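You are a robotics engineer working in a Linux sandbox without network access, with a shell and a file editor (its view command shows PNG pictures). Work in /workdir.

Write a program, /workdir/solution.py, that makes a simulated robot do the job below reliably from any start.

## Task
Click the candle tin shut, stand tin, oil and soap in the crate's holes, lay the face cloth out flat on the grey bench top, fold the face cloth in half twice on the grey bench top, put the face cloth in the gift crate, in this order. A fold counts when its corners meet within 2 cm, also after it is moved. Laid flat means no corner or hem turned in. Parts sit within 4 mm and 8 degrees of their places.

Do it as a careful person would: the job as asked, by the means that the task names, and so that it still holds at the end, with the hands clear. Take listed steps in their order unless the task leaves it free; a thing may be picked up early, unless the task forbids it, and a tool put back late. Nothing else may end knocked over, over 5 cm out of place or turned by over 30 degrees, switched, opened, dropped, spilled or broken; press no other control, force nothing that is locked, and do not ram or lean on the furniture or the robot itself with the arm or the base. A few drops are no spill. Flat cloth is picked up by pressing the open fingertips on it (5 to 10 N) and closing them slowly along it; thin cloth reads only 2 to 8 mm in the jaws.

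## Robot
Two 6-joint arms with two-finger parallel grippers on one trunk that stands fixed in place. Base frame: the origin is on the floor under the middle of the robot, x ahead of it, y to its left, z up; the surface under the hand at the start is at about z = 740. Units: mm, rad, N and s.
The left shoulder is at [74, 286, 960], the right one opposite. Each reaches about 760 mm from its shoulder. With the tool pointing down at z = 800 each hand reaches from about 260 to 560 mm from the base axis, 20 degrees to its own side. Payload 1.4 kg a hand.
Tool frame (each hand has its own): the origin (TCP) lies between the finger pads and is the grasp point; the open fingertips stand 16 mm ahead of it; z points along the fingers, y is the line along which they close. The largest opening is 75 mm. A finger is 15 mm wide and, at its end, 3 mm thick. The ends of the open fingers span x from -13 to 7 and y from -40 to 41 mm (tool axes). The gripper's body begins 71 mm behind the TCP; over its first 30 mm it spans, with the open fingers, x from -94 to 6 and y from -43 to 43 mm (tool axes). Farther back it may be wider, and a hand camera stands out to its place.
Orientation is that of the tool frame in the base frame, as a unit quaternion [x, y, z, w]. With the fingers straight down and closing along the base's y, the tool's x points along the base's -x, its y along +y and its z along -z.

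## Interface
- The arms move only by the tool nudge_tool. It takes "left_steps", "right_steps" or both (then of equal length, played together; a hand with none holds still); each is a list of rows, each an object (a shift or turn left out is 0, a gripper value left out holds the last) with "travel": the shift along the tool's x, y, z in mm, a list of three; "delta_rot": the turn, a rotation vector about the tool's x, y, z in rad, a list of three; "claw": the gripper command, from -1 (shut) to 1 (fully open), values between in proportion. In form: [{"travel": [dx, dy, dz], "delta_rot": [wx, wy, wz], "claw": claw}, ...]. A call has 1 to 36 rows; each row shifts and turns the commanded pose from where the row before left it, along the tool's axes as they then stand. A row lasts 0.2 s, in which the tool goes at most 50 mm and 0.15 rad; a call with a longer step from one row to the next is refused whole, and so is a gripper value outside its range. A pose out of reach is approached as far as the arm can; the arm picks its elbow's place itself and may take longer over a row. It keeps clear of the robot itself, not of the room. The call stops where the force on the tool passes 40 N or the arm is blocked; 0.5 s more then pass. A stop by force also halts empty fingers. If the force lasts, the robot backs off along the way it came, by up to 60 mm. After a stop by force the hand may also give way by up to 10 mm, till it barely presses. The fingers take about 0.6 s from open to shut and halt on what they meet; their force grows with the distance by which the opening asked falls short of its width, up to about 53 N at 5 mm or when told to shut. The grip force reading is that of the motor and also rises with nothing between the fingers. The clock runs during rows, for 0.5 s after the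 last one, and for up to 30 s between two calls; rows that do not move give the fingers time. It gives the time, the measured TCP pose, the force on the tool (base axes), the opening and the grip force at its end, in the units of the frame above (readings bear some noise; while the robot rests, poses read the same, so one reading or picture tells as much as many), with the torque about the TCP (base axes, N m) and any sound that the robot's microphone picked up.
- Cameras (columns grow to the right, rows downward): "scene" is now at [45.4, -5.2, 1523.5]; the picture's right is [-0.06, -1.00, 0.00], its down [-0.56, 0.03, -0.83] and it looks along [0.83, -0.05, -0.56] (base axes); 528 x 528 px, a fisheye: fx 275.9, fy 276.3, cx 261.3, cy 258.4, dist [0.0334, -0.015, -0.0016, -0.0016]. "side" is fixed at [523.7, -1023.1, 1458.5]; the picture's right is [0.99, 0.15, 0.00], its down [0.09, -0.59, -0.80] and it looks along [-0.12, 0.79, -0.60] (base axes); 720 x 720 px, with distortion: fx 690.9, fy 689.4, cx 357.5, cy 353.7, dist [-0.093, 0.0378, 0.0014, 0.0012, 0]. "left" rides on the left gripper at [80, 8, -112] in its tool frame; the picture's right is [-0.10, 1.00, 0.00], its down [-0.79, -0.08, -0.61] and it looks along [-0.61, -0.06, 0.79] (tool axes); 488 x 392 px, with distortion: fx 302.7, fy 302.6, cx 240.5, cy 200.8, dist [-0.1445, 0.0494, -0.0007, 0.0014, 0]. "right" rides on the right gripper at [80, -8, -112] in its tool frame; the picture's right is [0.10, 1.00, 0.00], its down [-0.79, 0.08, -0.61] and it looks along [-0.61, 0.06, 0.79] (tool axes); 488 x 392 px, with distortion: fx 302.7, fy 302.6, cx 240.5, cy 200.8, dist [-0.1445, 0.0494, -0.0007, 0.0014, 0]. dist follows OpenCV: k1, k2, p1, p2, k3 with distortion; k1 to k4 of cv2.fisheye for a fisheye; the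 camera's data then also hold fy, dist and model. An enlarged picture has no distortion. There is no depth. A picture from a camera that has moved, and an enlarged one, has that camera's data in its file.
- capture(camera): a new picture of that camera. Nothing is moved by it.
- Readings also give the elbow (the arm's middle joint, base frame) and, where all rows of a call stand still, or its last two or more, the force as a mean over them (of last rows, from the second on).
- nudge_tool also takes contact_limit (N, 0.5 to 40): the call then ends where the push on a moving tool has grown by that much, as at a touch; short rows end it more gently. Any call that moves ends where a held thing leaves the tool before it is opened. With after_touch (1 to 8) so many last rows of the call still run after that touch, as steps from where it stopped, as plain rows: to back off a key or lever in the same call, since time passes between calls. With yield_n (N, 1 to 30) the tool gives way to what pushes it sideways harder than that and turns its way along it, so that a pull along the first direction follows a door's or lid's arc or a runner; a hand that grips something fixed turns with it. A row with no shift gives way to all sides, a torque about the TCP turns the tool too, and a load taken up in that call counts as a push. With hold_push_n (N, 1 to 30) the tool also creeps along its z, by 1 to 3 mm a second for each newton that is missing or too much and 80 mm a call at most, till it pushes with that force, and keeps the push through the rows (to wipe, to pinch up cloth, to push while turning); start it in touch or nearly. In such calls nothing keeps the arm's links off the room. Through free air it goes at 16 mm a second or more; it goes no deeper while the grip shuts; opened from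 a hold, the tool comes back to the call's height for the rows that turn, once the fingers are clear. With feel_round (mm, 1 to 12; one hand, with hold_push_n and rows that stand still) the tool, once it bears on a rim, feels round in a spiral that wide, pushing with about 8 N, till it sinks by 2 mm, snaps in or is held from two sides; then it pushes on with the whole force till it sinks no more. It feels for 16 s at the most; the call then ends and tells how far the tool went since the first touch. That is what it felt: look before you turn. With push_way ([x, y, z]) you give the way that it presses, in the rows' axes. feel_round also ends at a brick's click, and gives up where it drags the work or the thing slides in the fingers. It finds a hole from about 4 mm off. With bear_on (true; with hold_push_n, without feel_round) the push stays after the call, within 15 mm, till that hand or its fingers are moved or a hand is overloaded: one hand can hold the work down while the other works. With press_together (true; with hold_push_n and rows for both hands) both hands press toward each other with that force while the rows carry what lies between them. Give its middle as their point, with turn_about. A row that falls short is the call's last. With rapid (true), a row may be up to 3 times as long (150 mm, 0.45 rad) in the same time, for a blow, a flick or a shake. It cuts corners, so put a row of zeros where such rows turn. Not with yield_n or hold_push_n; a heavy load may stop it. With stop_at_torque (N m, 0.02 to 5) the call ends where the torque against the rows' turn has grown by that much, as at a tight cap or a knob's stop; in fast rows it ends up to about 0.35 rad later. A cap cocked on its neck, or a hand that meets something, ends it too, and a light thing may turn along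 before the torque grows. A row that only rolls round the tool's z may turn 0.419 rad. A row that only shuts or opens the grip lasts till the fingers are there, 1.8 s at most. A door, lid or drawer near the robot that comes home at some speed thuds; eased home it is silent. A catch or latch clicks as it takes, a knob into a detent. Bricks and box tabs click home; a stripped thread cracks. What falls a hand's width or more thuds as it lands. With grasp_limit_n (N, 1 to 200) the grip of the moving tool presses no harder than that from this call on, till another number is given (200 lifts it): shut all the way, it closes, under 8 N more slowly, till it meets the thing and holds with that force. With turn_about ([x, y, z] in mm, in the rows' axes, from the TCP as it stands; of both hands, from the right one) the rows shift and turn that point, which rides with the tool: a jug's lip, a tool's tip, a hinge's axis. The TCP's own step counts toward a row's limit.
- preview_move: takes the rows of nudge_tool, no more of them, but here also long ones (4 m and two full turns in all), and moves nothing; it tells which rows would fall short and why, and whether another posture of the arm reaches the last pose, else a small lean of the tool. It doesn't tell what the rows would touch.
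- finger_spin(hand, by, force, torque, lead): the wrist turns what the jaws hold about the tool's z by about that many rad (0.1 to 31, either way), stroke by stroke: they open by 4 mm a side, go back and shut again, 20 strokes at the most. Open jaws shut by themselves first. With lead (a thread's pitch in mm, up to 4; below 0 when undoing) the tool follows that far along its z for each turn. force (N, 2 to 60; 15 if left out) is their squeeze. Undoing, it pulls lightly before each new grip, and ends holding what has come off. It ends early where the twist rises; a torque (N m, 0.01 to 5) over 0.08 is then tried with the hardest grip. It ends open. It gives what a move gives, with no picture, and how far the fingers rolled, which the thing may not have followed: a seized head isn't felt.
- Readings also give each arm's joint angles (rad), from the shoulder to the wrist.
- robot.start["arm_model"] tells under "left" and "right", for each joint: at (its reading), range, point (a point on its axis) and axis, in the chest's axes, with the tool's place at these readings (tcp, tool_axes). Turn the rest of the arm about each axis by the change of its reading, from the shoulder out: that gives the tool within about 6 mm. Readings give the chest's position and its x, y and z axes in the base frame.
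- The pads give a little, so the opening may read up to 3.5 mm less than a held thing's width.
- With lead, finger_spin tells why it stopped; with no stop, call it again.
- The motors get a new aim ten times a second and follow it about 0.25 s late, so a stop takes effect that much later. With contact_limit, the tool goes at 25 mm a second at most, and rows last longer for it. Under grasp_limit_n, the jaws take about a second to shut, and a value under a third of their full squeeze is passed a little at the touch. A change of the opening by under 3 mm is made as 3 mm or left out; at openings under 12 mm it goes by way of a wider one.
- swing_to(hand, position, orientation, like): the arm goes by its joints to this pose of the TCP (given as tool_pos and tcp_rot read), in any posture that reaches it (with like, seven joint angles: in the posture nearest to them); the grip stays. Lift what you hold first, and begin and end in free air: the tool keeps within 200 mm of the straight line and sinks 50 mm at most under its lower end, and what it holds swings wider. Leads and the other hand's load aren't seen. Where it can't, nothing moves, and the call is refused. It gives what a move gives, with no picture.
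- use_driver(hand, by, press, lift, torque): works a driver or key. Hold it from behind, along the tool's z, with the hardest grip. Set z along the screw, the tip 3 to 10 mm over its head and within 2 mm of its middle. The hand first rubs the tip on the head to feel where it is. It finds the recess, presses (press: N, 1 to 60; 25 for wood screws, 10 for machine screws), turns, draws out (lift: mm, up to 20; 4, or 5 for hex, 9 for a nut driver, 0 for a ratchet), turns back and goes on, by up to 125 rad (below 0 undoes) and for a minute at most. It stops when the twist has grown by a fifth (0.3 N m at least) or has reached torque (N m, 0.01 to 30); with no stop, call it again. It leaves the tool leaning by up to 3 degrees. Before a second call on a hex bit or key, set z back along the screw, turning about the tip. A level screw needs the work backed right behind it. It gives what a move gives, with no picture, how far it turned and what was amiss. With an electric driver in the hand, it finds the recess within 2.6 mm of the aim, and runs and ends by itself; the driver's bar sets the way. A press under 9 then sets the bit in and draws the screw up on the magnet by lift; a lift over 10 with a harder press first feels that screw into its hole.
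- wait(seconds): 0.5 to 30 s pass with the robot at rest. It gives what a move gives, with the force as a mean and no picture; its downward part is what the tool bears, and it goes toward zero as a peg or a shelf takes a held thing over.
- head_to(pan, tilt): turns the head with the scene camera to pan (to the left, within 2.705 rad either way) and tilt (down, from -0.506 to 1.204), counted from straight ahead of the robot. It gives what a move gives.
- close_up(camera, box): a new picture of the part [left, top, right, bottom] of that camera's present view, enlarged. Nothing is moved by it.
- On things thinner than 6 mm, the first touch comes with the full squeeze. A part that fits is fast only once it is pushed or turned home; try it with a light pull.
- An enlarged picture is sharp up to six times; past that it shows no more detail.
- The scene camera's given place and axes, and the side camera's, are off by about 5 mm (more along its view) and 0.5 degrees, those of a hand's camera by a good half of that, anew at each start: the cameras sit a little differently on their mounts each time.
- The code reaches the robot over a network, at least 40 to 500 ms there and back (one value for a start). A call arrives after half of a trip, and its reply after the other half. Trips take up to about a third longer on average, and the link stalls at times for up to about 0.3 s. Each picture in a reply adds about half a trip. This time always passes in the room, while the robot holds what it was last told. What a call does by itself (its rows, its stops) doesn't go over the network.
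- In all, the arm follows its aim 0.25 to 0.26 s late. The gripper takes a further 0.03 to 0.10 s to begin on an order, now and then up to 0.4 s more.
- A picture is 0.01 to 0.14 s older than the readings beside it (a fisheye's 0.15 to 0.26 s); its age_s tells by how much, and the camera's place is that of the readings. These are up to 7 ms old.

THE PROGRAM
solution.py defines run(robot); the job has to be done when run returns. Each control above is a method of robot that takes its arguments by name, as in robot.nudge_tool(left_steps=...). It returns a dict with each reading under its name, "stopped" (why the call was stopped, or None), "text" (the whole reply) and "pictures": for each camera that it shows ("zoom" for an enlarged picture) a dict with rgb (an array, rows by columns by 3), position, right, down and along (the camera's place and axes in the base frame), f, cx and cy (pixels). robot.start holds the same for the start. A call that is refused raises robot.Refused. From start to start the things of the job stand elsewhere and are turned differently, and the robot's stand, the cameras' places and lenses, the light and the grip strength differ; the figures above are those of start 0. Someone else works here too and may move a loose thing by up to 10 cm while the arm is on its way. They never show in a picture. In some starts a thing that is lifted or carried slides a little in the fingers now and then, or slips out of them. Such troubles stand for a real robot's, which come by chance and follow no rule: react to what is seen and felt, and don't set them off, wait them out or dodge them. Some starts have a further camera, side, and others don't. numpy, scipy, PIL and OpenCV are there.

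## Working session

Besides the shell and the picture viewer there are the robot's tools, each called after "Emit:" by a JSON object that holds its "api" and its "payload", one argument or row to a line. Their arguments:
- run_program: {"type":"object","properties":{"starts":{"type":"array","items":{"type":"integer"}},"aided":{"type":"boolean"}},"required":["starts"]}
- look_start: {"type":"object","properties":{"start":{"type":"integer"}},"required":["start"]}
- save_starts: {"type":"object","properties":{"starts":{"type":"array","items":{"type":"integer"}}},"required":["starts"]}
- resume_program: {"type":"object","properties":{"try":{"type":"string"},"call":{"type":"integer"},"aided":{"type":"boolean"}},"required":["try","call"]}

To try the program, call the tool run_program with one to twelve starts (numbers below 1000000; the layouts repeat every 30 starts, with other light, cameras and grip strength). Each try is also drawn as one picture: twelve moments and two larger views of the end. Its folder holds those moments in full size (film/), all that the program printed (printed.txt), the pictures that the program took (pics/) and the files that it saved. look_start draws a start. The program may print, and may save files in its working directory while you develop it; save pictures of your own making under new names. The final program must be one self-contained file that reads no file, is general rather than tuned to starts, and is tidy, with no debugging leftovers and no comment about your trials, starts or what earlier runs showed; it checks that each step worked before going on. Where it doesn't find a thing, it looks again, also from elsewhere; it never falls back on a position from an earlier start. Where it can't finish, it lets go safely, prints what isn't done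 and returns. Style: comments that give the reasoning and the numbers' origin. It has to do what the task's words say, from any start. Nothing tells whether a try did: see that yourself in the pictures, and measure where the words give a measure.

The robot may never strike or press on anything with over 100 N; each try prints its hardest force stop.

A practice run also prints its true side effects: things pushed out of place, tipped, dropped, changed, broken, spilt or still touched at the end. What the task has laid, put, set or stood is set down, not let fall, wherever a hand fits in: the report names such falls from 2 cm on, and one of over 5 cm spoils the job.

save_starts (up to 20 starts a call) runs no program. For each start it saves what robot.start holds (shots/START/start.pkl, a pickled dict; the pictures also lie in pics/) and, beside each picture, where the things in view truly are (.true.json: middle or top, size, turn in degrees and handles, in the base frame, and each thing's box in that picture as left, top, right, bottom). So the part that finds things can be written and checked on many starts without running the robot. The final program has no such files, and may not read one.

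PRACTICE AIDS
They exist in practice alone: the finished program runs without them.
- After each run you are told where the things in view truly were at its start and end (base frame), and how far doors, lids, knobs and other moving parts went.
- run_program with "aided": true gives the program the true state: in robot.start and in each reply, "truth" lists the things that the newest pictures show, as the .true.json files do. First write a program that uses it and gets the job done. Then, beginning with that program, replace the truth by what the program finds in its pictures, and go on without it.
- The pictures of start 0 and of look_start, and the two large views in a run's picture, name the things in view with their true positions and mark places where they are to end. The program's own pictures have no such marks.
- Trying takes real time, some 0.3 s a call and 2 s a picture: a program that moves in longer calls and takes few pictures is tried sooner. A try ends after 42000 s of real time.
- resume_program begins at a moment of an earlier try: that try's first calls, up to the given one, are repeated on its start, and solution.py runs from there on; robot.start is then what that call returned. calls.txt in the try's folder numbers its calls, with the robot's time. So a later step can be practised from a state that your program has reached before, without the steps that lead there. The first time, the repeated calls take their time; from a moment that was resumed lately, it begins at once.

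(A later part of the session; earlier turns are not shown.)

```bash
cd /workdir; cat src/20_camera.py src/30_robot.py
```

```text
# ----------------------------------------------------------------- cameras
# Hue range (degrees) and least strength of each colour, in log-chroma about the bench's grey:
# that takes out the cameras' casts and the shading.
COLOURS = {"pink": (-25, 12, 0.2), "copper": (14, 44, 0.3), "wood": (30, 56, 0.25),
           "dark copper": (14, 31, 0.4), "green": (58, 125, 0.16), "blue": (-165, -110, 0.3)}


def camera_pose(picture):
    return pose(picture["position"], np.array([picture["right"], picture["down"], picture["along"]], float).T)


def depth_in(mask):
    """Each pixel's distance from the outside of a mask."""
    return cv2.distanceTransform(mask.astype(np.uint8), cv2.DIST_L2, 5)


def grown(mask, pixels):
    return depth_in(~mask) <= pixels


def blobs(mask):
    """The connected parts of a mask as (area, centre, label), largest first, and the labels' image."""
    n, labels, stats, centres = cv2.connectedComponentsWithStats(mask.astype(np.uint8))
    return sorted([(stats[i, 4], centres[i], i) for i in range(1, n)], key=lambda b: -b[0]), labels


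def painted(outlines, shape):
    mask = np.zeros(shape, np.uint8)
    for corners in outlines:
        hull = cv2.convexHull(np.clip(corners, -2e4, 2e4).astype(np.float32))
        cv2.fillConvexPoly(mask, np.round(hull * 8).astype(np.int32), 1, shift=3)
    return mask > 0


class View:
    """A picture with the true pose T of its camera, whose axes are right, down and along.
    `screens` are convex bodies, each given by its corners, that hide what lies behind them."""

    def __init__(self, picture, T, bench=None, screens=()):
        self.rgb = np.asarray(picture["rgb"], np.float32)
        self.shape, self.size = self.rgb.shape[:2], np.array(self.rgb.shape[1::-1])
        self.focal = np.array([picture["f"], picture.get("fy", picture["f"])], float)
        self.centre = np.array([picture["cx"], picture["cy"]]) - 0.5       # from a pixel's corner to its middle
        self.fisheye = picture.get("model") == "fisheye"
        k = np.asarray(picture.get("dist", np.zeros(5)), float)
        self.radial = np.r_[k[[3, 2, 1, 0]] if self.fisheye else k[[4, 1, 0]], 1]
        self.tangential = np.zeros(2) if self.fisheye else k[[3, 2]]
        self.T, self.bench, self.screens = T, bench, list(screens)

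    @property
    def eye(self):
        return self.T[:3, 3]

    def distort(self, xy):
        r2 = np.minimum((xy ** 2).sum(-1, keepdims=True), 2.5)      # the polynomial holds only so far out
        return xy * (np.polyval(self.radial, r2) + 2 * (xy @ self.tangential)[..., None]) + self.tangential * r2

    def pixels(self, points):
        local = (np.asarray(points, float) - self.eye) @ self.T[:3, :3]
        if self.fisheye:
            xy = unit(local[..., :2]) * np.arctan2(norm(local[..., :2]), local[..., 2])[..., None]
        else:
            xy = local[..., :2] / np.maximum(local[..., 2:], 1.0)
        return self.distort(xy) * self.focal + self.centre

    def rays(self, pixels):
        seen = (np.asarray(pixels, float) - self.centre) / self.focal
        xy = seen.copy()
        for _ in range(8):
            xy += seen - self.distort(xy)
        local = at_height(unit(xy) * np.sin(norm(xy))[..., None], np.cos(norm(xy))) if self.fisheye \
            else unit(at_height(xy, 1.0))
        return local @ self.T[:3, :3].T

    def on_level(self, pixels, z):
        rays = self.rays(pixels)
        return self.eye + rays * (z - self.eye[2]) / np.minimum(rays[..., 2:], -1e-2)

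    def scale(self, point):
        """Pixels per mm at a point."""
        return min(norm(self.pixels(point + self.T[:3, 0]) - self.pixels(point)), self.focal[0] / 50)

    def box(self, point, half):
        """The part of the picture, of the picture's own shape, with `half` mm to both sides of a point."""
        reach = min(half * self.scale(point) / self.size[0], 0.49) * self.size
        centre = np.clip(self.pixels(point), reach + 1, self.size - reach - 1)
        return np.r_[centre - reach, centre + reach]

    def within(self, pixels, margin=3):
        return ((pixels >= margin) & (pixels <= self.size - 1 - margin)).all(-1)

    def sample(self, image, pixels):
        grid = pixels.reshape(-1, pixels.shape[-2], 2).astype(np.float32)
        values = cv2.remap(np.asarray(image, np.float32), grid[..., 0], grid[..., 1], cv2.INTER_LINEAR,
                           borderMode=cv2.BORDER_REPLICATE)
        return values.reshape(pixels.shape[:-1] + image.shape[2:])

    def silhouette(self, bodies):
        return painted([self.pixels(corners) for corners in bodies], self.shape)

    def over_bench(self, margin):
        """The mask of the pixels that look at the bench top, widened by `margin` mm."""
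        if self.bench is None:
            return np.ones(self.shape, bool)
        n = self.size // 4
        grid = np.stack(np.meshgrid(np.arange(n[0]), np.arange(n[1])), -1) * 4 + 1.5
        beyond = (abs(apply(inv(self.bench), self.on_level(grid, TABLE))[..., :2]) - BENCH).max(-1)
        return cv2.resize(beyond.astype(np.float32), tuple(self.size)) < margin

    @cached_property
    def screened(self):
        return grown(self.silhouette(self.screens), 4)

    @cached_property
    def tones(self):
        """Hue, strength of colour and lightness, each against the bench's grey."""
        smooth = cv2.GaussianBlur(self.rgb, (0, 0), 0.8)
        r, g, b = np.moveaxis(np.log(smooth + 8), -1, 0)
        chroma, light = np.dstack([r - (g + b) / 2, 0.866 * (g - b)]), smooth.mean(2)
        dull = (norm(chroma) < 0.25) & (light > 50) & (light < 175)
        top = dull & self.over_bench(-10) & ~self.screened
        dull = top if top.sum() > 1500 else dull
        if dull.any():
            chroma, light = chroma - np.median(chroma[dull], 0), light / np.median(light[dull])
        return np.degrees(bearing(chroma)), norm(chroma), light

    def mask(self, colour):
        hue, strength, light = self.tones
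        if colour == "grey":
            found = (strength < 0.15) & (light > 0.6) & (light < 1.4)
        elif colour == "cream":
            found = (strength < 0.45) & (light > 1.5) & (hue > 20) & (hue < 130)
        else:
            low, high, least = COLOURS[colour]
            found = (hue > low) & (hue < high) & (strength > least)
        return found & ~self.screened

    def hidden(self, points, solids):
        """Which points lie outside the picture, behind a screen or behind one of the solids."""
        pixels = self.pixels(points)
        steps = np.r_[2:100:3, 100:260:10][:, None, None]       # a crate's wall is 6 mm thick
        sight = points + np.minimum(steps, norm(self.eye - points)[:, None]) * unit(self.eye - points)
        return (~self.within(pixels) | (self.sample(self.screened, pixels) > 0)
                | (distance(sight, solids).min(0) < -0.3))


# ------------------------------------------------- finding things in a view

def slide(view, evidence, bodies, reach):
    """Slides the silhouette of `bodies` by up to `reach` pixels to where the evidence (+1 for the
    thing's colour, -1 for bare bench) fills it and ends round it. Gives the shift and the score."""
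    outlines = [np.clip(view.pixels(corners), -400, 900) for corners in bodies]
    low, high = np.vstack(outlines).min(0), np.vstack(outlines).max(0)
    rim, reach = max(2, int(0.1 * (high - low).min())), int(reach) + 1
    low, high = low.astype(int) - rim - 1, high.astype(int) + rim + 2
    inside = painted([o - low for o in outlines], tuple((high - low)[::-1]))
    template = np.float32((1.5 * inside - 0.5 * grown(inside, rim)) / max(inside.sum(), 1))
    window = cv2.warpAffine(evidence.astype(np.float32), np.c_[np.eye(2), reach - low],
                            tuple(high - low + 2 * reach))
    _, score, _, at = cv2.minMaxLoc(cv2.matchTemplate(window, template, cv2.TM_CCORR))
    return np.array(at, float) - reach, score


def slide_onto(view, evidence, thing, T, reach):
    """The pose, level with T and within about `reach` mm of it, that suits the evidence best."""
    score = 0.0
    for share in (1.0, 0.25):       # twice, since the silhouette changes with the place
        middle = apply(T, thing.middle)
        shift, score = slide(view, evidence, thing.bodies(T), min(share * reach * view.scale(middle), 150))
        T = shifted(T, view.on_level(view.pixels(middle) + shift, middle[2]) - middle)
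    return T, score


def edges_of(view, thing, T):
    """Points on a thing's edges in its own frame, their directions, and which are on its outline.
    The outline runs so that the thing lies to its right in the picture."""
    spacing = max(1.2, 5 / view.scale(T[:3, 3]), thing.radius / 25)
    hulls = []
    for hull in thing.hulls:
        pixels = view.pixels(apply(T, hull)) if not view.fisheye else apply(inv(view.T) @ T, hull)
        if view.fisheye:
            pixels = 300 * pixels[:, :2] / pixels[:, 2:]
        hulls.append(hull[cv2.convexHull(pixels.astype(np.float32), returnPoints=False)[:, 0]])
    outlines = [cv2.convexHull(view.pixels(apply(T, hull)).astype(np.float32)) for hull in hulls]
    pieces = []
    for k, corners in enumerate(hulls + list(thing.lines)):
        points, ways = along_loop(corners, spacing)
        keep = np.ones(len(points), bool)
        if k < len(hulls):
            for other in outlines[:k] + outlines[k + 1:]:
                keep &= [cv2.pointPolygonTest(other, tuple(map(float, p)), False) < 0
                         for p in view.pixels(apply(T, points))]
        pieces.append((points[keep], ways[keep], np.full(keep.sum(), k < len(hulls))))
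    return [np.concatenate(column) for column in zip(*pieces)]


def edge_offsets(view, evidence, pixels, normals, outer, window):
    """How far along each normal the nearest strong edge lies, and how clear it is: where the
    evidence drops, or, without it, where the picture changes. On an outline the change of colour
    counts for more than that of lightness, which shadows and the bench's edge have too."""
    image = view.rgb if evidence is None else 60 * evidence
    steps = np.arange(-3 * window - 2, 3 * window + 2.1, 0.5)
    sideways = normals[:, ::-1] * (1, -1)
    profiles = np.mean([view.sample(image, (pixels + s * sideways)[:, None] + steps[:, None] * normals[:, None])
                        for s in (-1.5, -0.5, 0.5, 1.5)], 0)
    slope = gaussian_filter1d(profiles, 1.5, axis=1, order=1)
    if evidence is None:
        strength = norm(slope - 0.75 * outer[:, None, None] * slope.mean(-1, keepdims=True)) / np.sqrt(3)
    else:
        strength = np.maximum(-slope, 0)
    weights = strength ** 3 * np.exp(-0.5 * (steps / window) ** 2) + 1e-9
    total = weights.sum(1)
    return weights @ steps / total, total / (total + 30)        # half weight at about 2 levels a step


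# A pose, the share of the visible edge points that agree with it, and its covariance.
Fit = namedtuple("Fit", "T share covariance")


def fit_edges(view, thing, T, spread, solids=(), evidence=None, window=4.0):
    """Refines a pose until the thing's edges lie on those of the picture. `spread` tells how far
    it may shift along (mm) and turn about (rad) its own axes. The wide first rounds follow the
    outline in `evidence`."""
    spread = np.maximum(np.asarray(spread, float), 1e-5)
    centre = pose(thing.middle)

    def moved(x):
        return T @ centre @ pose(x[..., :3], rotmat(x[..., 3:])) @ inv(centre)

    x = np.zeros(6)
    windows = [w for w in (20, 13, 8, 5, 4, 3, 2.5, 2, 1.5, 1.5, 1.2, 1, 1, 1) if w <= window]
    for w in windows:
        now, rough = moved(x), evidence is not None and w > 2.5
        points, ways, outer = edges_of(view, thing, now)
        own = thing.solids(now) if thing is CRATE else []
        keep = ~view.hidden(apply(now, points), list(solids) + own) & (outer | (not rough))
        if keep.sum() < 10:
            return Fit(now, 0.0, np.diag(spread ** 2))
        points, ways, outer = points[keep], ways[keep], outer[keep]
        pixels = view.pixels(apply(now, points))
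        normals = unit(view.pixels(apply(now, points + 0.1 * ways)) - pixels)[:, ::-1] * (1, -1)
        offsets, clear = edge_offsets(view, evidence if rough else None, pixels, normals, outer, w)
        nudged = view.pixels(apply(moved(x + np.diag(spread) * 1e-3), points))
        J = ((nudged - pixels) * normals).sum(-1).T * 1e3
        step = np.zeros(6)
        for _ in range(5):
            # Neighbouring points err alike, so each counts as if it were off by the window's width.
            weights = clear / (1 + ((offsets - J @ step) / (0.5 * w)) ** 2) / w ** 2
            doubt = inv((J.T * weights) @ J + np.eye(6))
            step = doubt @ ((J.T * weights) @ offsets - x / spread)
        x += step * spread
        share = np.mean(clear * (abs(offsets - J @ step) < 0.7))
    show(view, apply(moved(x), points), thing.name, share)  #D
    return Fit(moved(x), share, doubt * spread * spread[:, None])


def plan_view(view, image, centre, half, cell, z=TABLE):
    """An image as seen from straight above: rows run along x, columns along y."""
    steps = np.arange(-half, half + cell / 2, cell)
    grid = at_height(np.stack(np.meshgrid(steps, steps, indexing="ij"), -1) + centre[:2], z)
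    pixels = view.pixels(grid)
    values = view.sample(image, pixels)
    return (values.T * view.within(pixels, 0).T).T, grid


def best_rectangle(scores, grid, half):
    """The pose of the rectangle with these half sizes that holds the most of a plan view's scores."""
    cell, middle = norm(grid[0, 1] - grid[0, 0]), (len(grid) - 1) / 2
    size = tuple(int(2 * h / cell) // 2 * 2 + 1 for h in half[::-1])
    tries = []
    for yaw in np.radians(np.arange(-90, 90, 2.0)):
        R = turn(2, yaw)[:2, :2]
        back = np.c_[R.T, middle - R.T @ (middle, middle)]
        turned = cv2.warpAffine(scores.astype(np.float32), back, scores.shape,
                                flags=cv2.WARP_INVERSE_MAP | cv2.INTER_LINEAR)
        _, score, _, at = cv2.minMaxLoc(cv2.blur(turned, size, borderType=cv2.BORDER_CONSTANT))
        tries.append((score, yaw, grid.mean((0, 1))[:2] + R @ (np.array(at[::-1]) - middle) * cell))
    score, yaw, xy = max(tries, key=lambda t: t[0])
    return standing(xy, yaw), score


# --------------------------------------------------------------- the robot
ROW_TRAVEL, ROW_TURN, CALL_ROWS = 44.0, 0.135, 36       # a little under a row's limits
CLEARANCE = 22.0                                        # kept from everything on the way


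def slight(x):
    """The pose made of a small shift x[:3] and turn x[3:]."""
    return pose(x[..., :3], rotmat(x[..., 3:]))


def slightness(T):
    return np.concatenate([T[..., :3, 3], rotvec(T[..., :3, :3])], -1)


def between(A, B, n):
    """n poses in a straight line from A (left out) to B."""
    s = np.arange(1, n + 1)[:, None] / n
    return pose(A[:3, 3] + s * (B - A)[:3, 3], A[:3, :3] @ rotmat(s * rotvec(A[:3, :3].T @ B[:3, :3])))


def rows_needed(A, B, step):
    return np.maximum(norm((B - A)[..., :3, 3]) / step,
                      norm(rotvec(np.swapaxes(A[..., :3, :3], -1, -2) @ B[..., :3, :3])) / ROW_TURN)


def claw_for(opening):
    return float(np.clip(2 * opening / WIDE_OPEN - 1, -1, 1))


class Arm:
    """What an arm's motors read and where it truly is. The two differ by `errors`: an offset of
    each joint (6), a shift of the arm's foot (3) and a shift and turn of its camera (6)."""

    def __init__(self, name, side, start):
        self.name, self.side, self.errors = name, side, np.zeros(15)
        self.note(start)
        self.given_mount = inv(self.read) @ camera_pose(start["pictures"][name])
        self.held, self.grip = None, None       # a thing in the fingers, and its pose in the tool frame

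    def note(self, reply):
        self.read = pose(reply[self.name + "_tool_pos"], Rotation.from_quat(reply[self.name + "_tcp_rot"]).as_matrix())
        self.opening, self.force = reply[self.name + "_grip_width"], np.array(reply[self.name + "_force"])

    def true(self, read, errors):
        return shifted(forward(self.side, inverse(self.side, read) + errors[:6])[-1], errors[6:9])

    def joints(self, T):
        """The readings at which the TCP is truly at T."""
        return inverse(self.side, shifted(T, -self.errors[6:9])) - self.errors[:6]

    def at_joints(self, q):
        return shifted(forward(self.side, q + self.errors[:6])[-1], self.errors[6:9])

    @property
    def T(self):
        return self.true(self.read, self.errors)

    @property
    def mount(self):
        return self.given_mount @ slight(self.errors[9:])

    @property
    def rest(self):
        """Beside the robot, where the arm hides nothing from the head camera."""
        way = 1.4 * self.side
        return pose(arm_base(self.side) + at_height(200 * heading(way), 40), tool(way, 0.1))

    def slack(self, T):
        """How far (rad) the joints stay from their stops at T; below zero it is out of reach."""
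        q = self.joints(T)
        return np.minimum(q - JOINT_RANGE[:, 0], JOINT_RANGE[:, 1] - q).min(-1)

    def hand(self, opening=None):
        """Spheres that cover the hand and what it holds, in the tool frame."""
        spheres = hand_spheres(self.side, self.opening if opening is None else opening)
        return np.vstack([spheres, moved_spheres(self.grip, self.held.spheres())]) if self.held else spheres

    def links(self, T):
        return link_spheres(self.side, shifted(T, -self.errors[6:9])) + np.r_[self.errors[6:9], 0]

    def body(self, T, opening=None):
        return np.concatenate([self.links(T), moved_spheres(T, self.hand(opening))], -2)


class Rig:
    """The robot, and what it knows of the room: the bench, and the places of the things on it."""

    def __init__(self, robot):
        self.robot = robot
        self.arms = [Arm("left", 1, robot.start), Arm("right", -1, robot.start)]
        self.head_error, self.head_picture = np.zeros(6), None
        self.bench, self.places, self.cloth = None, {}, []
        self.time, self.truth, self.start = 0.0, robot.start.get("truth"), robot.start  #D
        DEBUG["rig"] = self  #D

    def other(self, arm):
        return self.arms[arm is self.arms[0]]

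    def note(self, reply):
        for arm in self.arms:
            arm.note(reply)
        self.time, self.reply, self.truth = reply["time_s"], reply, reply.get("truth")  #D
        return reply

    # Pictures

    def picture(self, camera, box=None):
        if box is None:
            reply = self.robot.capture(camera=camera)
        else:
            reply = self.robot.close_up(camera=camera, box=[float(b) for b in box])
        self.truth = reply.get("truth")  #D
        return reply["pictures"][camera if box is None else "zoom"]

    def head_view(self, picture):
        return View(picture, camera_pose(picture) @ slight(self.head_error), self.bench)

    def overview(self):
        self.head_picture = self.picture("scene")
        return self.head_view(self.head_picture)

    def close_view(self, point, half):
        """The head camera's enlarged picture of `half` mm all round a point."""
        return self.head_view(self.picture("scene", self.head_view(self.head_picture).box(point, half)))

    def hand_view(self, arm, box=None):
        picture = self.picture(arm.name, box)
        arm.read = camera_pose(picture) @ inv(arm.given_mount)
        return View(picture, arm.T @ arm.mount, self.bench, [apply(arm.T, h) for h in hand_hulls(arm.opening)])

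    # Room

    def furniture(self):
        x, y = BENCH
        return [solid(self.bench, (-x, x), (-y, y), (-60, 0)), self.wall()]

    def wall(self):
        """It stands right behind the bench."""
        return solid(self.bench, (BENCH[0], 900), (-2000, 2000), (-700, 900))

    def things(self, but=()):
        return [s for thing, T in self.places.items() if thing not in but for s in thing.solids(T)]

    def room(self, arm, T, opening=None, beside=None, solids=None):
        """The least gap that an arm, with its TCP at T, keeps from the room (or the given solids),
        the robot's body and the other arm (whose TCP is at `beside`)."""
        body, other = arm.body(T, opening), self.other(arm)
        solids = self.furniture() + self.things() + self.cloth if solids is None else solids
        gaps = [gap(body, solids), gap(body[..., 4:, :], OWN_BODY), gap_between(body[..., :3, :], body[..., 12:, :]),
                apart(arm, T, other, other.T if beside is None else beside, opening)]
        return np.min(gaps, 0)

    # Motion

    def play(self, tracks, claws=None, **options):
        """Takes each hand through its true poses, one a row. Tells whether the robot stopped early."""
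        steps = {}
        for arm, track in tracks.items():
            aims = np.concatenate([arm.read[None], forward(arm.side, arm.joints(np.asarray(track)))[-1]])
            moves = inv(aims[:-1]) @ aims[1:]
            steps[arm.name + "_steps"] = rows = [
                {"travel": m[:3, 3].tolist(), "delta_rot": rotvec(m[:3, :3]).tolist()} for m in moves]
            for row, claw in zip(rows, [] if claws is None else claws):
                if claw is not None:
                    row["claw"] = float(claw)
        for first in range(0, len(rows), CALL_ROWS):
            reply = self.note(self.robot.nudge_tool(
                **{key: value[first:first + CALL_ROWS] for key, value in steps.items()}, **options))
            short = [key for key in reply if "out of reach" in key]
            if reply["stopped"] or short:
                log("   stop:", (reply["stopped"] or "")[:90], short, apart(self.arms[0], self.arms[0].T, self.arms[1], self.arms[1].T))  #D
                return True
        return False

    def move(self, goals, step=ROW_TRAVEL, opening=None, rest=0, **options):
        """Takes each hand in straight lines through its goal or list of goals, `step` mm a row,
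        and lets it rest for so many rows. Tells whether the robot stopped early."""
        ways = {arm: np.concatenate([arm.T[None], np.reshape(goal, (-1, 4, 4))]) for arm, goal in goals.items()}
        counts = np.ceil(np.max([rows_needed(w[:-1], w[1:], step) for w in ways.values()], 0) + 1e-6).astype(int)
        tracks = {arm: np.concatenate([between(A, B, n) for A, B, n in zip(w, w[1:], counts)] + [w[-1:]] * rest)
                  for arm, w in ways.items()}
        return self.play(tracks, [None if opening is None else claw_for(opening)], **options)

    def still(self, arms, claws, **options):
        """Rows that only work the fingers, or push."""
        rows = [{} if claw is None else {"claw": float(claw)} for claw in claws]
        return self.note(self.robot.nudge_tool(**{arm.name + "_steps": rows for arm in arms}, **options))

    def route(self, arm, start, goal, opening, beside):
        """Joint angles that lead to a goal, clear of everything; the shortest of straight, raised
        and random ways, or None. Near its ends a way may be as tight as they are."""
        ends = np.array([start, goal])
        low, high = JOINT_RANGE.T
        q0, q1 = arm.joints(ends)
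        rng = np.random.default_rng(0)

        def raised(T, up):
            return np.clip(arm.joints(shifted(T, UP * up)), low + 0.05, high - 0.05)

        ways = [[q0, raised(start, a), raised(goal, b), q1] for a in (0, 40, 90, 150) for b in (0, 40, 90, 150)]
        for _ in range(80):
            a, b = raised(start, rng.uniform(0, 90)), raised(goal, rng.uniform(0, 90))
            via = a + (b - a) * rng.uniform(0.2, 0.8) + rng.normal(0, 0.3, 6) - (0, 0.3, 0, 0, 0, 0)
            ways.append([q0, a, np.clip(via, low + 0.05, high - 0.05), b, q1])
        tight = np.minimum(self.room(arm, ends, opening, beside), CLEARANCE) - 2
        fallback, shortfall = None, CLEARANCE / 2
        for way in sorted(ways, key=lambda w: norm(np.diff(w, axis=0) * (3, 3, 2, 1, 1, 1)).sum()):
            fine = np.vstack([np.linspace(a, b, int(abs(b - a).max() / 0.02) + 2) for a, b in zip(way, way[1:])])
            T = arm.at_joints(fine[::2])
            wanted = (tight[:, None] + 0.3 * norm(T[:, :3, 3] - ends[:, None, :3, 3])).min(0)
            room = self.room(arm, T, opening, beside)
            short = (np.minimum(wanted, CLEARANCE) - room).max()
            if short <= 0:
                return fine
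            if short < shortfall and room.min() >= min(tight.min(), CLEARANCE / 2):
                fallback, shortfall = fine, short
        return fallback

    def timed(self, arm, q, rows=0, step=ROW_TRAVEL):
        """One pose a row along joint angles, over at least so many rows."""
        T = arm.at_joints(q)
        gone = np.r_[0, np.cumsum(rows_needed(T[:-1], T[1:], step) + 1e-9)]
        at = np.linspace(0, gone[-1], max(rows, int(gone[-1]) + 1) + 1)[1:]
        return arm.at_joints(np.stack([np.interp(at, gone, column) for column in q.T], -1))

    def together(self, goals, opening, step):
        """Tracks on which both hands go to their goals at once, or None."""
        ways = {arm: self.route(arm, arm.T, T, opening, self.other(arm).rest) for arm, T in goals.items()}
        if any(q is None for q in ways.values()):
            return None
        rows = max(len(self.timed(arm, q, 0, step)) for arm, q in ways.items())
        (a, A), (b, B) = tracks = [(arm, self.timed(arm, q, rows, step)) for arm, q in ways.items()]
        gaps = apart(a, np.r_[a.T[None], A], b, np.r_[b.T[None], B], opening)
        return [dict(tracks)] if gaps.min() > min(CLEARANCE, gaps[0] - 3, gaps[-1] - 3) else None

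    def in_turn(self, legs, opening, step):
        """Tracks for a list of (arm, goal), one after the other, or None."""
        at, batches = {arm: arm.T for arm in self.arms}, []
        for arm, goal in legs:
            other = self.other(arm)
            if apart(arm, goal, other, at[other], opening) < 3:
                return None
            q = self.route(arm, at[arm], goal, opening, at[other])
            if q is None:
                return None
            at[arm] = goal
            batches.append({arm: self.timed(arm, q, 0, step)})
        return batches

    def travel(self, goals, opening=None, step=ROW_TRAVEL):
        """Takes hands to their goals through free air: together where they keep apart, else in
        turn, and with a hand that is in the way sent to its rest first."""
        goals = {arm: T for arm, T in goals.items() if rows_needed(arm.T, T, step) > 0.3 or opening is not None}
        if not goals:
            return
        width = max([arm.opening for arm in goals] + [opening or 0])
        orders = [list(legs) for legs in permutations(goals.items())]
        orders += [[(self.other(legs[0][0]), self.other(legs[0][0]).rest)] + legs for legs in orders]
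        batches = self.together(goals, width, step) if len(goals) == 2 else None
        for legs in orders:
            batches = batches or self.in_turn(legs, width, step)
        if not batches:
            raise Trouble("no clear way for the arms")
        for tracks in batches:
            if self.play(tracks, [claw_for(opening)] if opening is not None and set(tracks) <= set(goals) else None):
                raise Trouble("an arm was stopped on its way")

    def park(self, *arms):
        self.travel({arm: arm.rest for arm in arms or self.arms})


def apart(a, A, b, B, opening=None):
    """The gap between two arms with their TCPs at A and B. Their links count as 25 mm thicker,
    since the robot itself halts arms that come near each other."""
    def body(arm, T, hand):
        return np.concatenate([arm.links(T) + (0, 0, 0, 12.5), moved_spheres(T, hand)], -2)

    shape = np.broadcast_shapes(A.shape, B.shape)
    A, B = (np.broadcast_to(T, shape).reshape(-1, 4, 4) for T in (A, B))
    rough = np.array([(-15, 0, -35, 95), (-50, 0, -100, 75), (65, 0, -118, 48)])
    gaps = gap_between(body(a, A, rough), body(b, B, rough))
    for i in np.nonzero(gaps < CLEARANCE)[0]:
        gaps[i] = gap_between(body(a, A[i], a.hand(opening)), body(b, B[i], b.hand(opening)))
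    return gaps.reshape(shape[:-2])
```

```bash
cd /workdir; cat src/40_survey.py src/55_cloth_sight.py
```

```text
# ------------------------------------------------- the room and calibration
HEAD_PAN, HEAD_TILT = -0.15, 1.0    # the fisheye then takes in all that the arms can reach
FINGER_APEX = np.array([[5.0, -39.0, 15.5], [5.0, 39.0, 15.5]])     # of the open hand, as its camera sees it
# How far off things may be, from the task's figures: joints (the wrist's most), an arm's foot,
# a hand camera's mount, the head camera's mount.
ARM_SPREAD = np.r_[np.radians([1, 1, 1, 3, 3, 3]), 7, 7, 7, 3, 3, 3, np.radians([0.3, 0.3, 0.3])]
HEAD_SPREAD = np.r_[7, 7, 10, np.radians([0.6, 0.6, 0.6])]
ARM_PLAY = np.r_[0.7, 0.7, 0.7, np.radians([0.12, 0.12, 0.12])]     # what no constant error explains
LEVEL = np.array([15, 15, 0, 0, 0, 0.1])        # how a thing that stands on the bench may be off
ANYHOW = np.array([25, 25, 25, 0.08, 0.08, 0.1])


def find_bench(view):
    """The rectangle of the bench's size that holds the most of the grey found ahead of the robot."""
    ahead = np.array([450.0, 0.0])
    strength, grid = plan_view(view, view.tones[1], ahead, 900, 8.0)
    light = plan_view(view, view.tones[2], ahead, 900, 8.0)[0] + 1e-3
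    light /= np.median(light[(norm(grid[..., :2] - ahead) < 220) & (strength < 0.15)])
    grey = np.exp(-0.5 * (np.log(light) / 0.25) ** 2 - 0.5 * (strength / 0.12) ** 2)
    T, _ = best_rectangle(grey - 0.3 * (light > 1.5), grid, BENCH)
    return fit_edges(view, BENCH_TOP, T, LEVEL, OWN_BODY, window=3).T


def wood_evidence(view, margin):
    return 1.0 * (view.mask("wood") & view.over_bench(margin)) - view.mask("grey")


def find_crate(rig, spread=LEVEL):
    """The crate's pose by the head camera. Of its two ways round, the holes fit only one."""
    view = rig.overview()
    scores, grid = plan_view(view, wood_evidence(view, 25), rig.bench[:3, 3], 600, 6.0, TABLE + 25)
    T, score = best_rectangle(scores, grid, (CRATE.X, CRATE.Y))
    view = rig.close_view(T[:3, 3], 210)
    fits = [fit_edges(view, CRATE, T @ pose(0 * UP, turn(2, way)), spread, rig.things(but=[CRATE]),
                      wood_evidence(view, 40), 8) for way in (0, np.pi)]
    fit = max(fits, key=lambda fit: fit.share)
    if score < 0.3 or fit.share < 0.5:
        raise Trouble("the crate is not to be seen")
    return fit, view


def fingertip_rays(view, arm):
    """The directions, in the camera's frame, of the dark fingers' ends; zero where one isn't clear."""
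    light = cv2.GaussianBlur(view.rgb.mean(2), (0, 0), 0.6)
    rays = np.zeros((2, 3))
    for k, guess in enumerate(view.pixels(apply(arm.T, FINGER_APEX))):
        grid = guess + np.stack(np.meshgrid(np.arange(-20, 20, 0.25), np.arange(-18, 34, 0.25)), -1)
        patch = view.sample(light, grid)
        dark, behind = np.percentile(patch[-40:], 8), np.percentile(patch[:24], 10)
        found, labels = blobs(patch < dark + 0.5 * (min(behind, 3 * dark) - dark))
        rows, columns = np.nonzero(labels == found[0][2]) if found else (np.zeros(1), None)
        if behind > dark + 25 and rows.min() > 8 and rows.max() == len(patch) - 1:
            top = rows <= rows.min() + 4
            if np.ptp(columns[top]) < 32:
                rays[k] = view.rays(grid[rows.min(), int(columns[top].mean())]) @ view.T[:3, :3]
    return rays


def viewpoints(rig, arm, count):
    """Hand poses, as unlike each other as may be, from which the crate shows above the fingers."""
    rng, crate, n = np.random.default_rng(1), rig.places[CRATE], 6000
    base = arm_base(arm.side)
    way = np.clip(bearing(crate[:3, 3] - base), -0.9, 0.9) + rng.uniform(-0.9, 0.9, n)
    tcp = at_height(base[:2] + rng.uniform(220, 600, (n, 1)) * heading(way), TABLE + rng.uniform(135, 380, n))
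    T = pose(tcp, tool(bearing(crate[:3, 3] - tcp) + rng.uniform(-0.6, 0.6, n),
                       rng.uniform(-0.2, 0.8, n), rng.uniform(-0.4, 0.4, n)))
    corners = apply(inv(T @ arm.mount) @ crate, CRATE.hulls[0])
    across, down = corners[..., 0] / corners[..., 2], corners[..., 1] / corners[..., 2]
    shown = ((abs(across) < 0.75) & (down > -0.62) & (down < -0.12)).mean(1)
    T = T[(arm.slack(T) > 0.15) & (shown >= 0.75)]
    T = T[rig.room(arm, T) > 45]
    # Seen from low down, the crate's edges run together: keep the steeper half of the views.
    steep = unit((T @ arm.mount)[:, :3, 3] - crate[:3, 3])[:, 2]
    T = T[np.argsort(-steep)[:len(T) // 2]]
    if len(T) < count:
        return []
    q, chosen = arm.joints(T) * (1.5, 1, 1, 1, 1, 1), [0]
    while len(chosen) < count:
        chosen.append(np.argmax(norm(q[:, None] - q[chosen]).min(1)))
    return sorted(T[chosen], key=lambda A: -arm.side * bearing(A[:3, 3] - base))


def sight_of(view, fit, play):
    """The crate's middle in the camera's frame, and the matrix that weighs a miss of it. To the
    fit's doubt (widened, as its points err alike) comes the play of the camera's own pose."""
    seen = inv(view.T) @ fit.T @ pose(CRATE.middle)
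    shakes = slightness(inv(seen) @ slight(np.diag(play)) @ seen)
    return seen, np.linalg.cholesky(inv(20 * fit.covariance + shakes.T @ shakes)).T


def adjust(rig, head_sight, sights):
    """Finds the errors of both arms and of the head camera with which all sights of the crate
    agree. A hand's sight also holds the TCP as read and the fingertips' rays."""
    def misses(camera, seen, weight, crate):
        return (weight @ slightness(inv(camera @ seen) @ crate @ pose(CRATE.middle))[..., None]).ravel()

    def residuals(x):
        crate = rig.places[CRATE] @ slight(np.r_[x[:2], 0, 0, 0, x[2] / 100])
        out = [misses(camera_pose(rig.head_picture) @ slight(x[3:9] * HEAD_SPREAD), *head_sight, crate)]
        for arm, errors in zip(rig.arms, x[9:].reshape(2, -1) * ARM_SPREAD):
            if sights[arm]:
                reads, rays, seen, weights = map(np.array, zip(*sights[arm]))
                mount = arm.given_mount @ slight(errors[9:])
                out.append(misses(arm.true(reads, errors) @ mount, seen, weights, crate))
                out.append(((unit(apply(inv(mount), FINGER_APEX)) - rays) / 0.004)[norm(rays) > 0].ravel())
        out = np.concatenate(out)
        return np.r_[out / (1 + (out / 4) ** 2) ** 0.25, x[3:]]       # a false sight counts for less

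    x = np.r_[0, 0, 0, rig.head_error / HEAD_SPREAD, np.ravel([arm.errors / ARM_SPREAD for arm in rig.arms])]
    result = least_squares(residuals, x, method="lm", ftol=1e-5)
    x = result.x
    log("adjust: cost", result.cost, "of", len(result.fun))  #D
    DEBUG["fun"] = result.fun  #D
    rig.places[CRATE] = rig.places[CRATE] @ slight(np.r_[x[:2], 0, 0, 0, x[2] / 100])
    rig.head_error = x[3:9] * HEAD_SPREAD
    for arm, errors in zip(rig.arms, x[9:].reshape(2, -1) * ARM_SPREAD):
        arm.errors = errors
    return 2 * result.cost / len(result.fun)


def turned_onto_crate(view, T, reach):
    """The crate's pose as an uncalibrated camera sees it. Most of what is off is the wrist's
    angle, so the shift in the picture is put down to a turn about the camera."""
    middle = apply(T, CRATE.middle)
    shift, _ = slide(view, wood_evidence(view, 80), CRATE.bodies(T), reach)
    swing = rotmat(np.cross(unit(middle - view.eye), view.rays(view.pixels(middle) + shift)))
    return pose(view.eye + swing @ (T[:3, 3] - view.eye), swing @ T[:3, :3])


def calibrate(rig):
    """The hands are truly some mm and degrees from where they read, so each looks at the crate
    from several poses, as the head camera does, and the errors are worked out from that."""
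    fit, view = find_crate(rig, ANYHOW)
    head_sight, sights = sight_of(view, fit, ARM_PLAY / 5), {arm: [] for arm in rig.arms}
    rig.places[CRATE] = standing(fit.T[:2, 3], yaw_of(fit.T))
    misfit = adjust(rig, head_sight, sights)
    for arm in rig.arms:
        for goal in viewpoints(rig, arm, 5):
            rig.travel({arm: goal}, WIDE_OPEN)
            view = rig.hand_view(arm)
            rays = fingertip_rays(view, arm)
            T = turned_onto_crate(view, rig.places[CRATE], 25 if sights[arm] else 70)
            view = rig.hand_view(arm, view.box(apply(T, CRATE.middle), 210))
            fit = fit_edges(view, CRATE, T, ANYHOW, rig.things(but=[CRATE]), wood_evidence(view, 80), 13)
            log("sight", arm.name, fmt(arm.T), "crate", fmt(fit.T), fit.share, norm(rays))  #D
            if fit.share > 0.55:
                sights[arm].append((arm.read, rays) + sight_of(view, fit, ARM_PLAY))
                misfit = adjust(rig, head_sight, sights)
        rig.park(arm)
    DEBUG["sights"] = (head_sight, [sights[a] for a in rig.arms], rig.head_picture, [a.given_mount for a in rig.arms])  #D
    if misfit > 3 or min(map(len, sights.values())) < 3:
        raise Trouble("the hands' sights of the crate do not agree")


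def survey(rig):
    for arm in rig.arms:
        T = arm.rest
        rig.note(rig.robot.swing_to(hand=arm.name, position=T[:3, 3].tolist(),
                                    orientation=Rotation.from_matrix(T[:3, :3]).as_quat().tolist(),
                                    like=np.insert(arm.joints(T), 2, 0.0).tolist()))
    rig.note(rig.robot.head_to(pan=HEAD_PAN, tilt=HEAD_TILT))
    rig.note(rig.robot.wait(seconds=0.5))       # the fisheye's picture is up to 0.26 s old
    rig.bench = find_bench(rig.overview())
    calibrate(rig)
    rig.bench = find_bench(rig.overview())


# ------------------------------------------------- finding the small things

def evidence_for(rig, view, thing):
    """+1 where a pixel has the thing's colour, -1 on the bare bench, 0 where it tells nothing."""
    found = view.mask(thing.colour)
    if thing.colour == "copper":        # the crate's wood and the floor are of much the same colour
        crate = grown(view.silhouette(CRATE.bodies(rig.places[CRATE])), 2)
        found = np.where(crate, view.mask("dark copper"), found & view.over_bench(0))
    if thing in (OPEN_TIN, TIN, OIL):   # wax and labels
        found = found | (view.mask("cream") & grown(found, 25 * view.focal[0] / (view.eye[2] - TABLE))
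                         & view.over_bench(0))
    return 1.0 * (found & view.over_bench(60)) - view.mask("grey")


# -------------------------------------------------------- seeing the cloth
CLOTH = 296.0                       # the length of its side, measured lying flat
LAYER = 6.0                         # how much each layer adds to a stack's height

# A corner of the outline: its place, the directions of the two edges that leave it (the cloth lies
# anticlockwise of the first), their angle, how much it looks like a real one, and where it is on the rim.
Corner = namedtuple("Corner", "xy first second angle merit index")


def fitted_line(points):
    centre = points.mean(0)
    return centre, np.linalg.svd(points - centre, full_matrices=False)[2][0]


def crossing(a, b):
    return a[0] + a[1] * cross2(b[0] - a[0], b[1]) / (cross2(a[1], b[1]) + 1e-9)


def cloth_mask(view):
    """The cloth's pixels; they end where its colour has fallen to half."""
    pink = view.mask("pink") & view.over_bench(120)
    found, labels = blobs(cv2.morphologyEx(pink.astype(np.uint8), cv2.MORPH_OPEN, np.ones((3, 3))))
    if not found or found[0][0] < 60:
        raise Trouble("the cloth is not to be seen")
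    pink, strength = labels == found[0][2], view.tones[1]
    nearby = cv2.dilate(np.minimum(strength, np.median(strength[pink])) * pink, np.ones((5, 5)))
    found, labels = blobs(pink & (strength > 0.5 * nearby))
    return labels == found[0][2]


class Outline:
    """The cloth in plan. `rim` runs anticlockwise round it, a point every 2 mm."""

    def __init__(self, view, z=TABLE + LAYER / 2):
        self.view, self.mask = view, cloth_mask(view)
        contour = max(cv2.findContours(self.mask.astype(np.uint8), cv2.RETR_EXTERNAL, cv2.CHAIN_APPROX_NONE)[0],
                      key=len)[:, 0]
        self.whole = view.within(contour, 2).all()
        rim = view.on_level(gaussian_filter1d(contour.astype(float), 1, axis=0, mode="wrap"), z)[:, :2]
        twice = cross2(rim, np.roll(rim, -1, 0))
        self.area = abs(twice.sum()) / 2
        self.centre = twice @ (rim + np.roll(rim, -1, 0)) / (3 * twice.sum())
        self.rim = along_loop(rim if twice.sum() > 0 else rim[::-1], 2.0)[0]

    def along(self, first, last):
        return self.rim[np.arange(first, last + 1) % len(self.rim)]

    @cached_property
    def relief(self):
        """How fast the shade changes within the cloth (a share per mm); zero where it lies flat."""
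        scale = self.view.scale(at_height(self.centre, TABLE))
        inner = (depth_in(self.mask) > 3 * scale).astype(np.float32)
        shade = np.log(self.view.tones[2] + 0.05)
        shade = cv2.GaussianBlur(shade * inner, (0, 0), 2 * scale) / (cv2.GaussianBlur(inner, (0, 0), 2 * scale) + 1e-6)
        return np.hypot(*np.gradient(shade)) * scale * (depth_in(self.mask) > 5 * scale)

    def roughness(self, xy, radius):
        around = xy + np.concatenate([ring(r, 0, n=24)[:, :2] for r in np.arange(3, radius, 3)])
        return np.percentile(self.view.sample(self.relief, self.view.pixels(at_height(around, TABLE + LAYER))), 95)

    @cached_property
    def corners(self):
        """A real corner is pointed, has straight edges, and mostly lies flat; a fold's end is round."""
        ahead, behind = np.roll(self.rim, -11, 0) - self.rim, np.roll(self.rim, 11, 0) - self.rim
        bend = wrap(bearing(ahead) - bearing(-behind))
        peaks = (bend > 0.6) & (bend >= np.max([np.roll(bend, k) for k in range(-10, 11)], 0))
        found = []
        for i in np.nonzero(peaks)[0]:
            sides = [self.along(i + 4, i + 20), self.along(i - 20, i - 4)[::-1]]
            lines = [fitted_line(side) for side in sides]
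            first, second = [way * np.sign(way @ (side[-1] - side[0])) for (_, way), side in zip(lines, sides)]
            angle, apex = (bearing(second) - bearing(first)) % (2 * np.pi), crossing(*lines)
            near = self.along(i - 6, i + 6)
            point = near[np.argmin(near @ unit(first + second))]
            blunt = norm(apex - point) * np.sin(angle / 2)
            wavy = max(cross2(side - centre, way).std() for side, (centre, way) in zip(sides, lines))
            rough = self.roughness(point + 30 * unit(first + second), 28)
            merit = norm(point - self.centre) / 60 - blunt / 3 - wavy / 2 - min(rough / 0.03, 1) - 4 * max(angle - 1.7, 0)
            found.append(Corner(point + 1.5 * unit(apex - point), first, second, angle, merit, i))
            DEBUG.setdefault("feat", {})[i] = (blunt, wavy, rough)  #D
        return found

    @cached_property
    def quad(self):
        """Where on the rim its four outermost corners are, anticlockwise."""
        yaw = np.radians(cv2.minAreaRect(self.rim.astype(np.float32))[2])
        return np.argmax(heading(yaw + np.pi / 4 + np.arange(4) * np.pi / 2) @ self.rim.T, 1)

    def edge(self, first, last):
        """The rim between two of its points."""
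        return self.along(first, first + (last - first) % len(self.rim))

    @cached_property
    def edges(self):
        return [self.edge(a, b) for a, b in zip(self.quad, np.roll(self.quad, -1))]

    @cached_property
    def sides(self):
        return np.array([norm(edge[-1] - edge[0]) for edge in self.edges])

    def lies_flat(self, slack=14):
        """A corner or hem turned in, or a pleat, would shorten a side or cost area."""
        points = self.rim[self.quad]
        square = [any(norm(c.xy - p) < 8 and abs(c.angle - np.pi / 2) < 0.3 for c in self.corners) for p in points]
        return (self.whole and all(square) and self.area > 0.96 * CLOTH ** 2 and self.sides.min() > CLOTH - slack
                and abs(norm(points[0] - points[2]) - norm(points[1] - points[3])) < 2 * slack)


def look_at_cloth(rig):
    """The cloth's outline, with both arms out of the way."""
    rig.park()
    rig.note(rig.robot.wait(seconds=0.5))
    rough = Outline(rig.overview())
    low, high = rough.rim.min(0), rough.rim.max(0)
    outline = Outline(rig.close_view(at_height((low + high) / 2, TABLE), norm(rough.rim - (low + high) / 2).max() + 45))
    (x, y), size, yaw = cv2.minAreaRect(outline.rim.astype(np.float32))
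    half = np.array(size) / 2
    rig.cloth = [solid(standing((x, y), np.radians(yaw)), (-half[0], half[0]), (-half[1], half[1]), (0, 45))]
    show_cloth(rig, outline)  #D
    return outline
```

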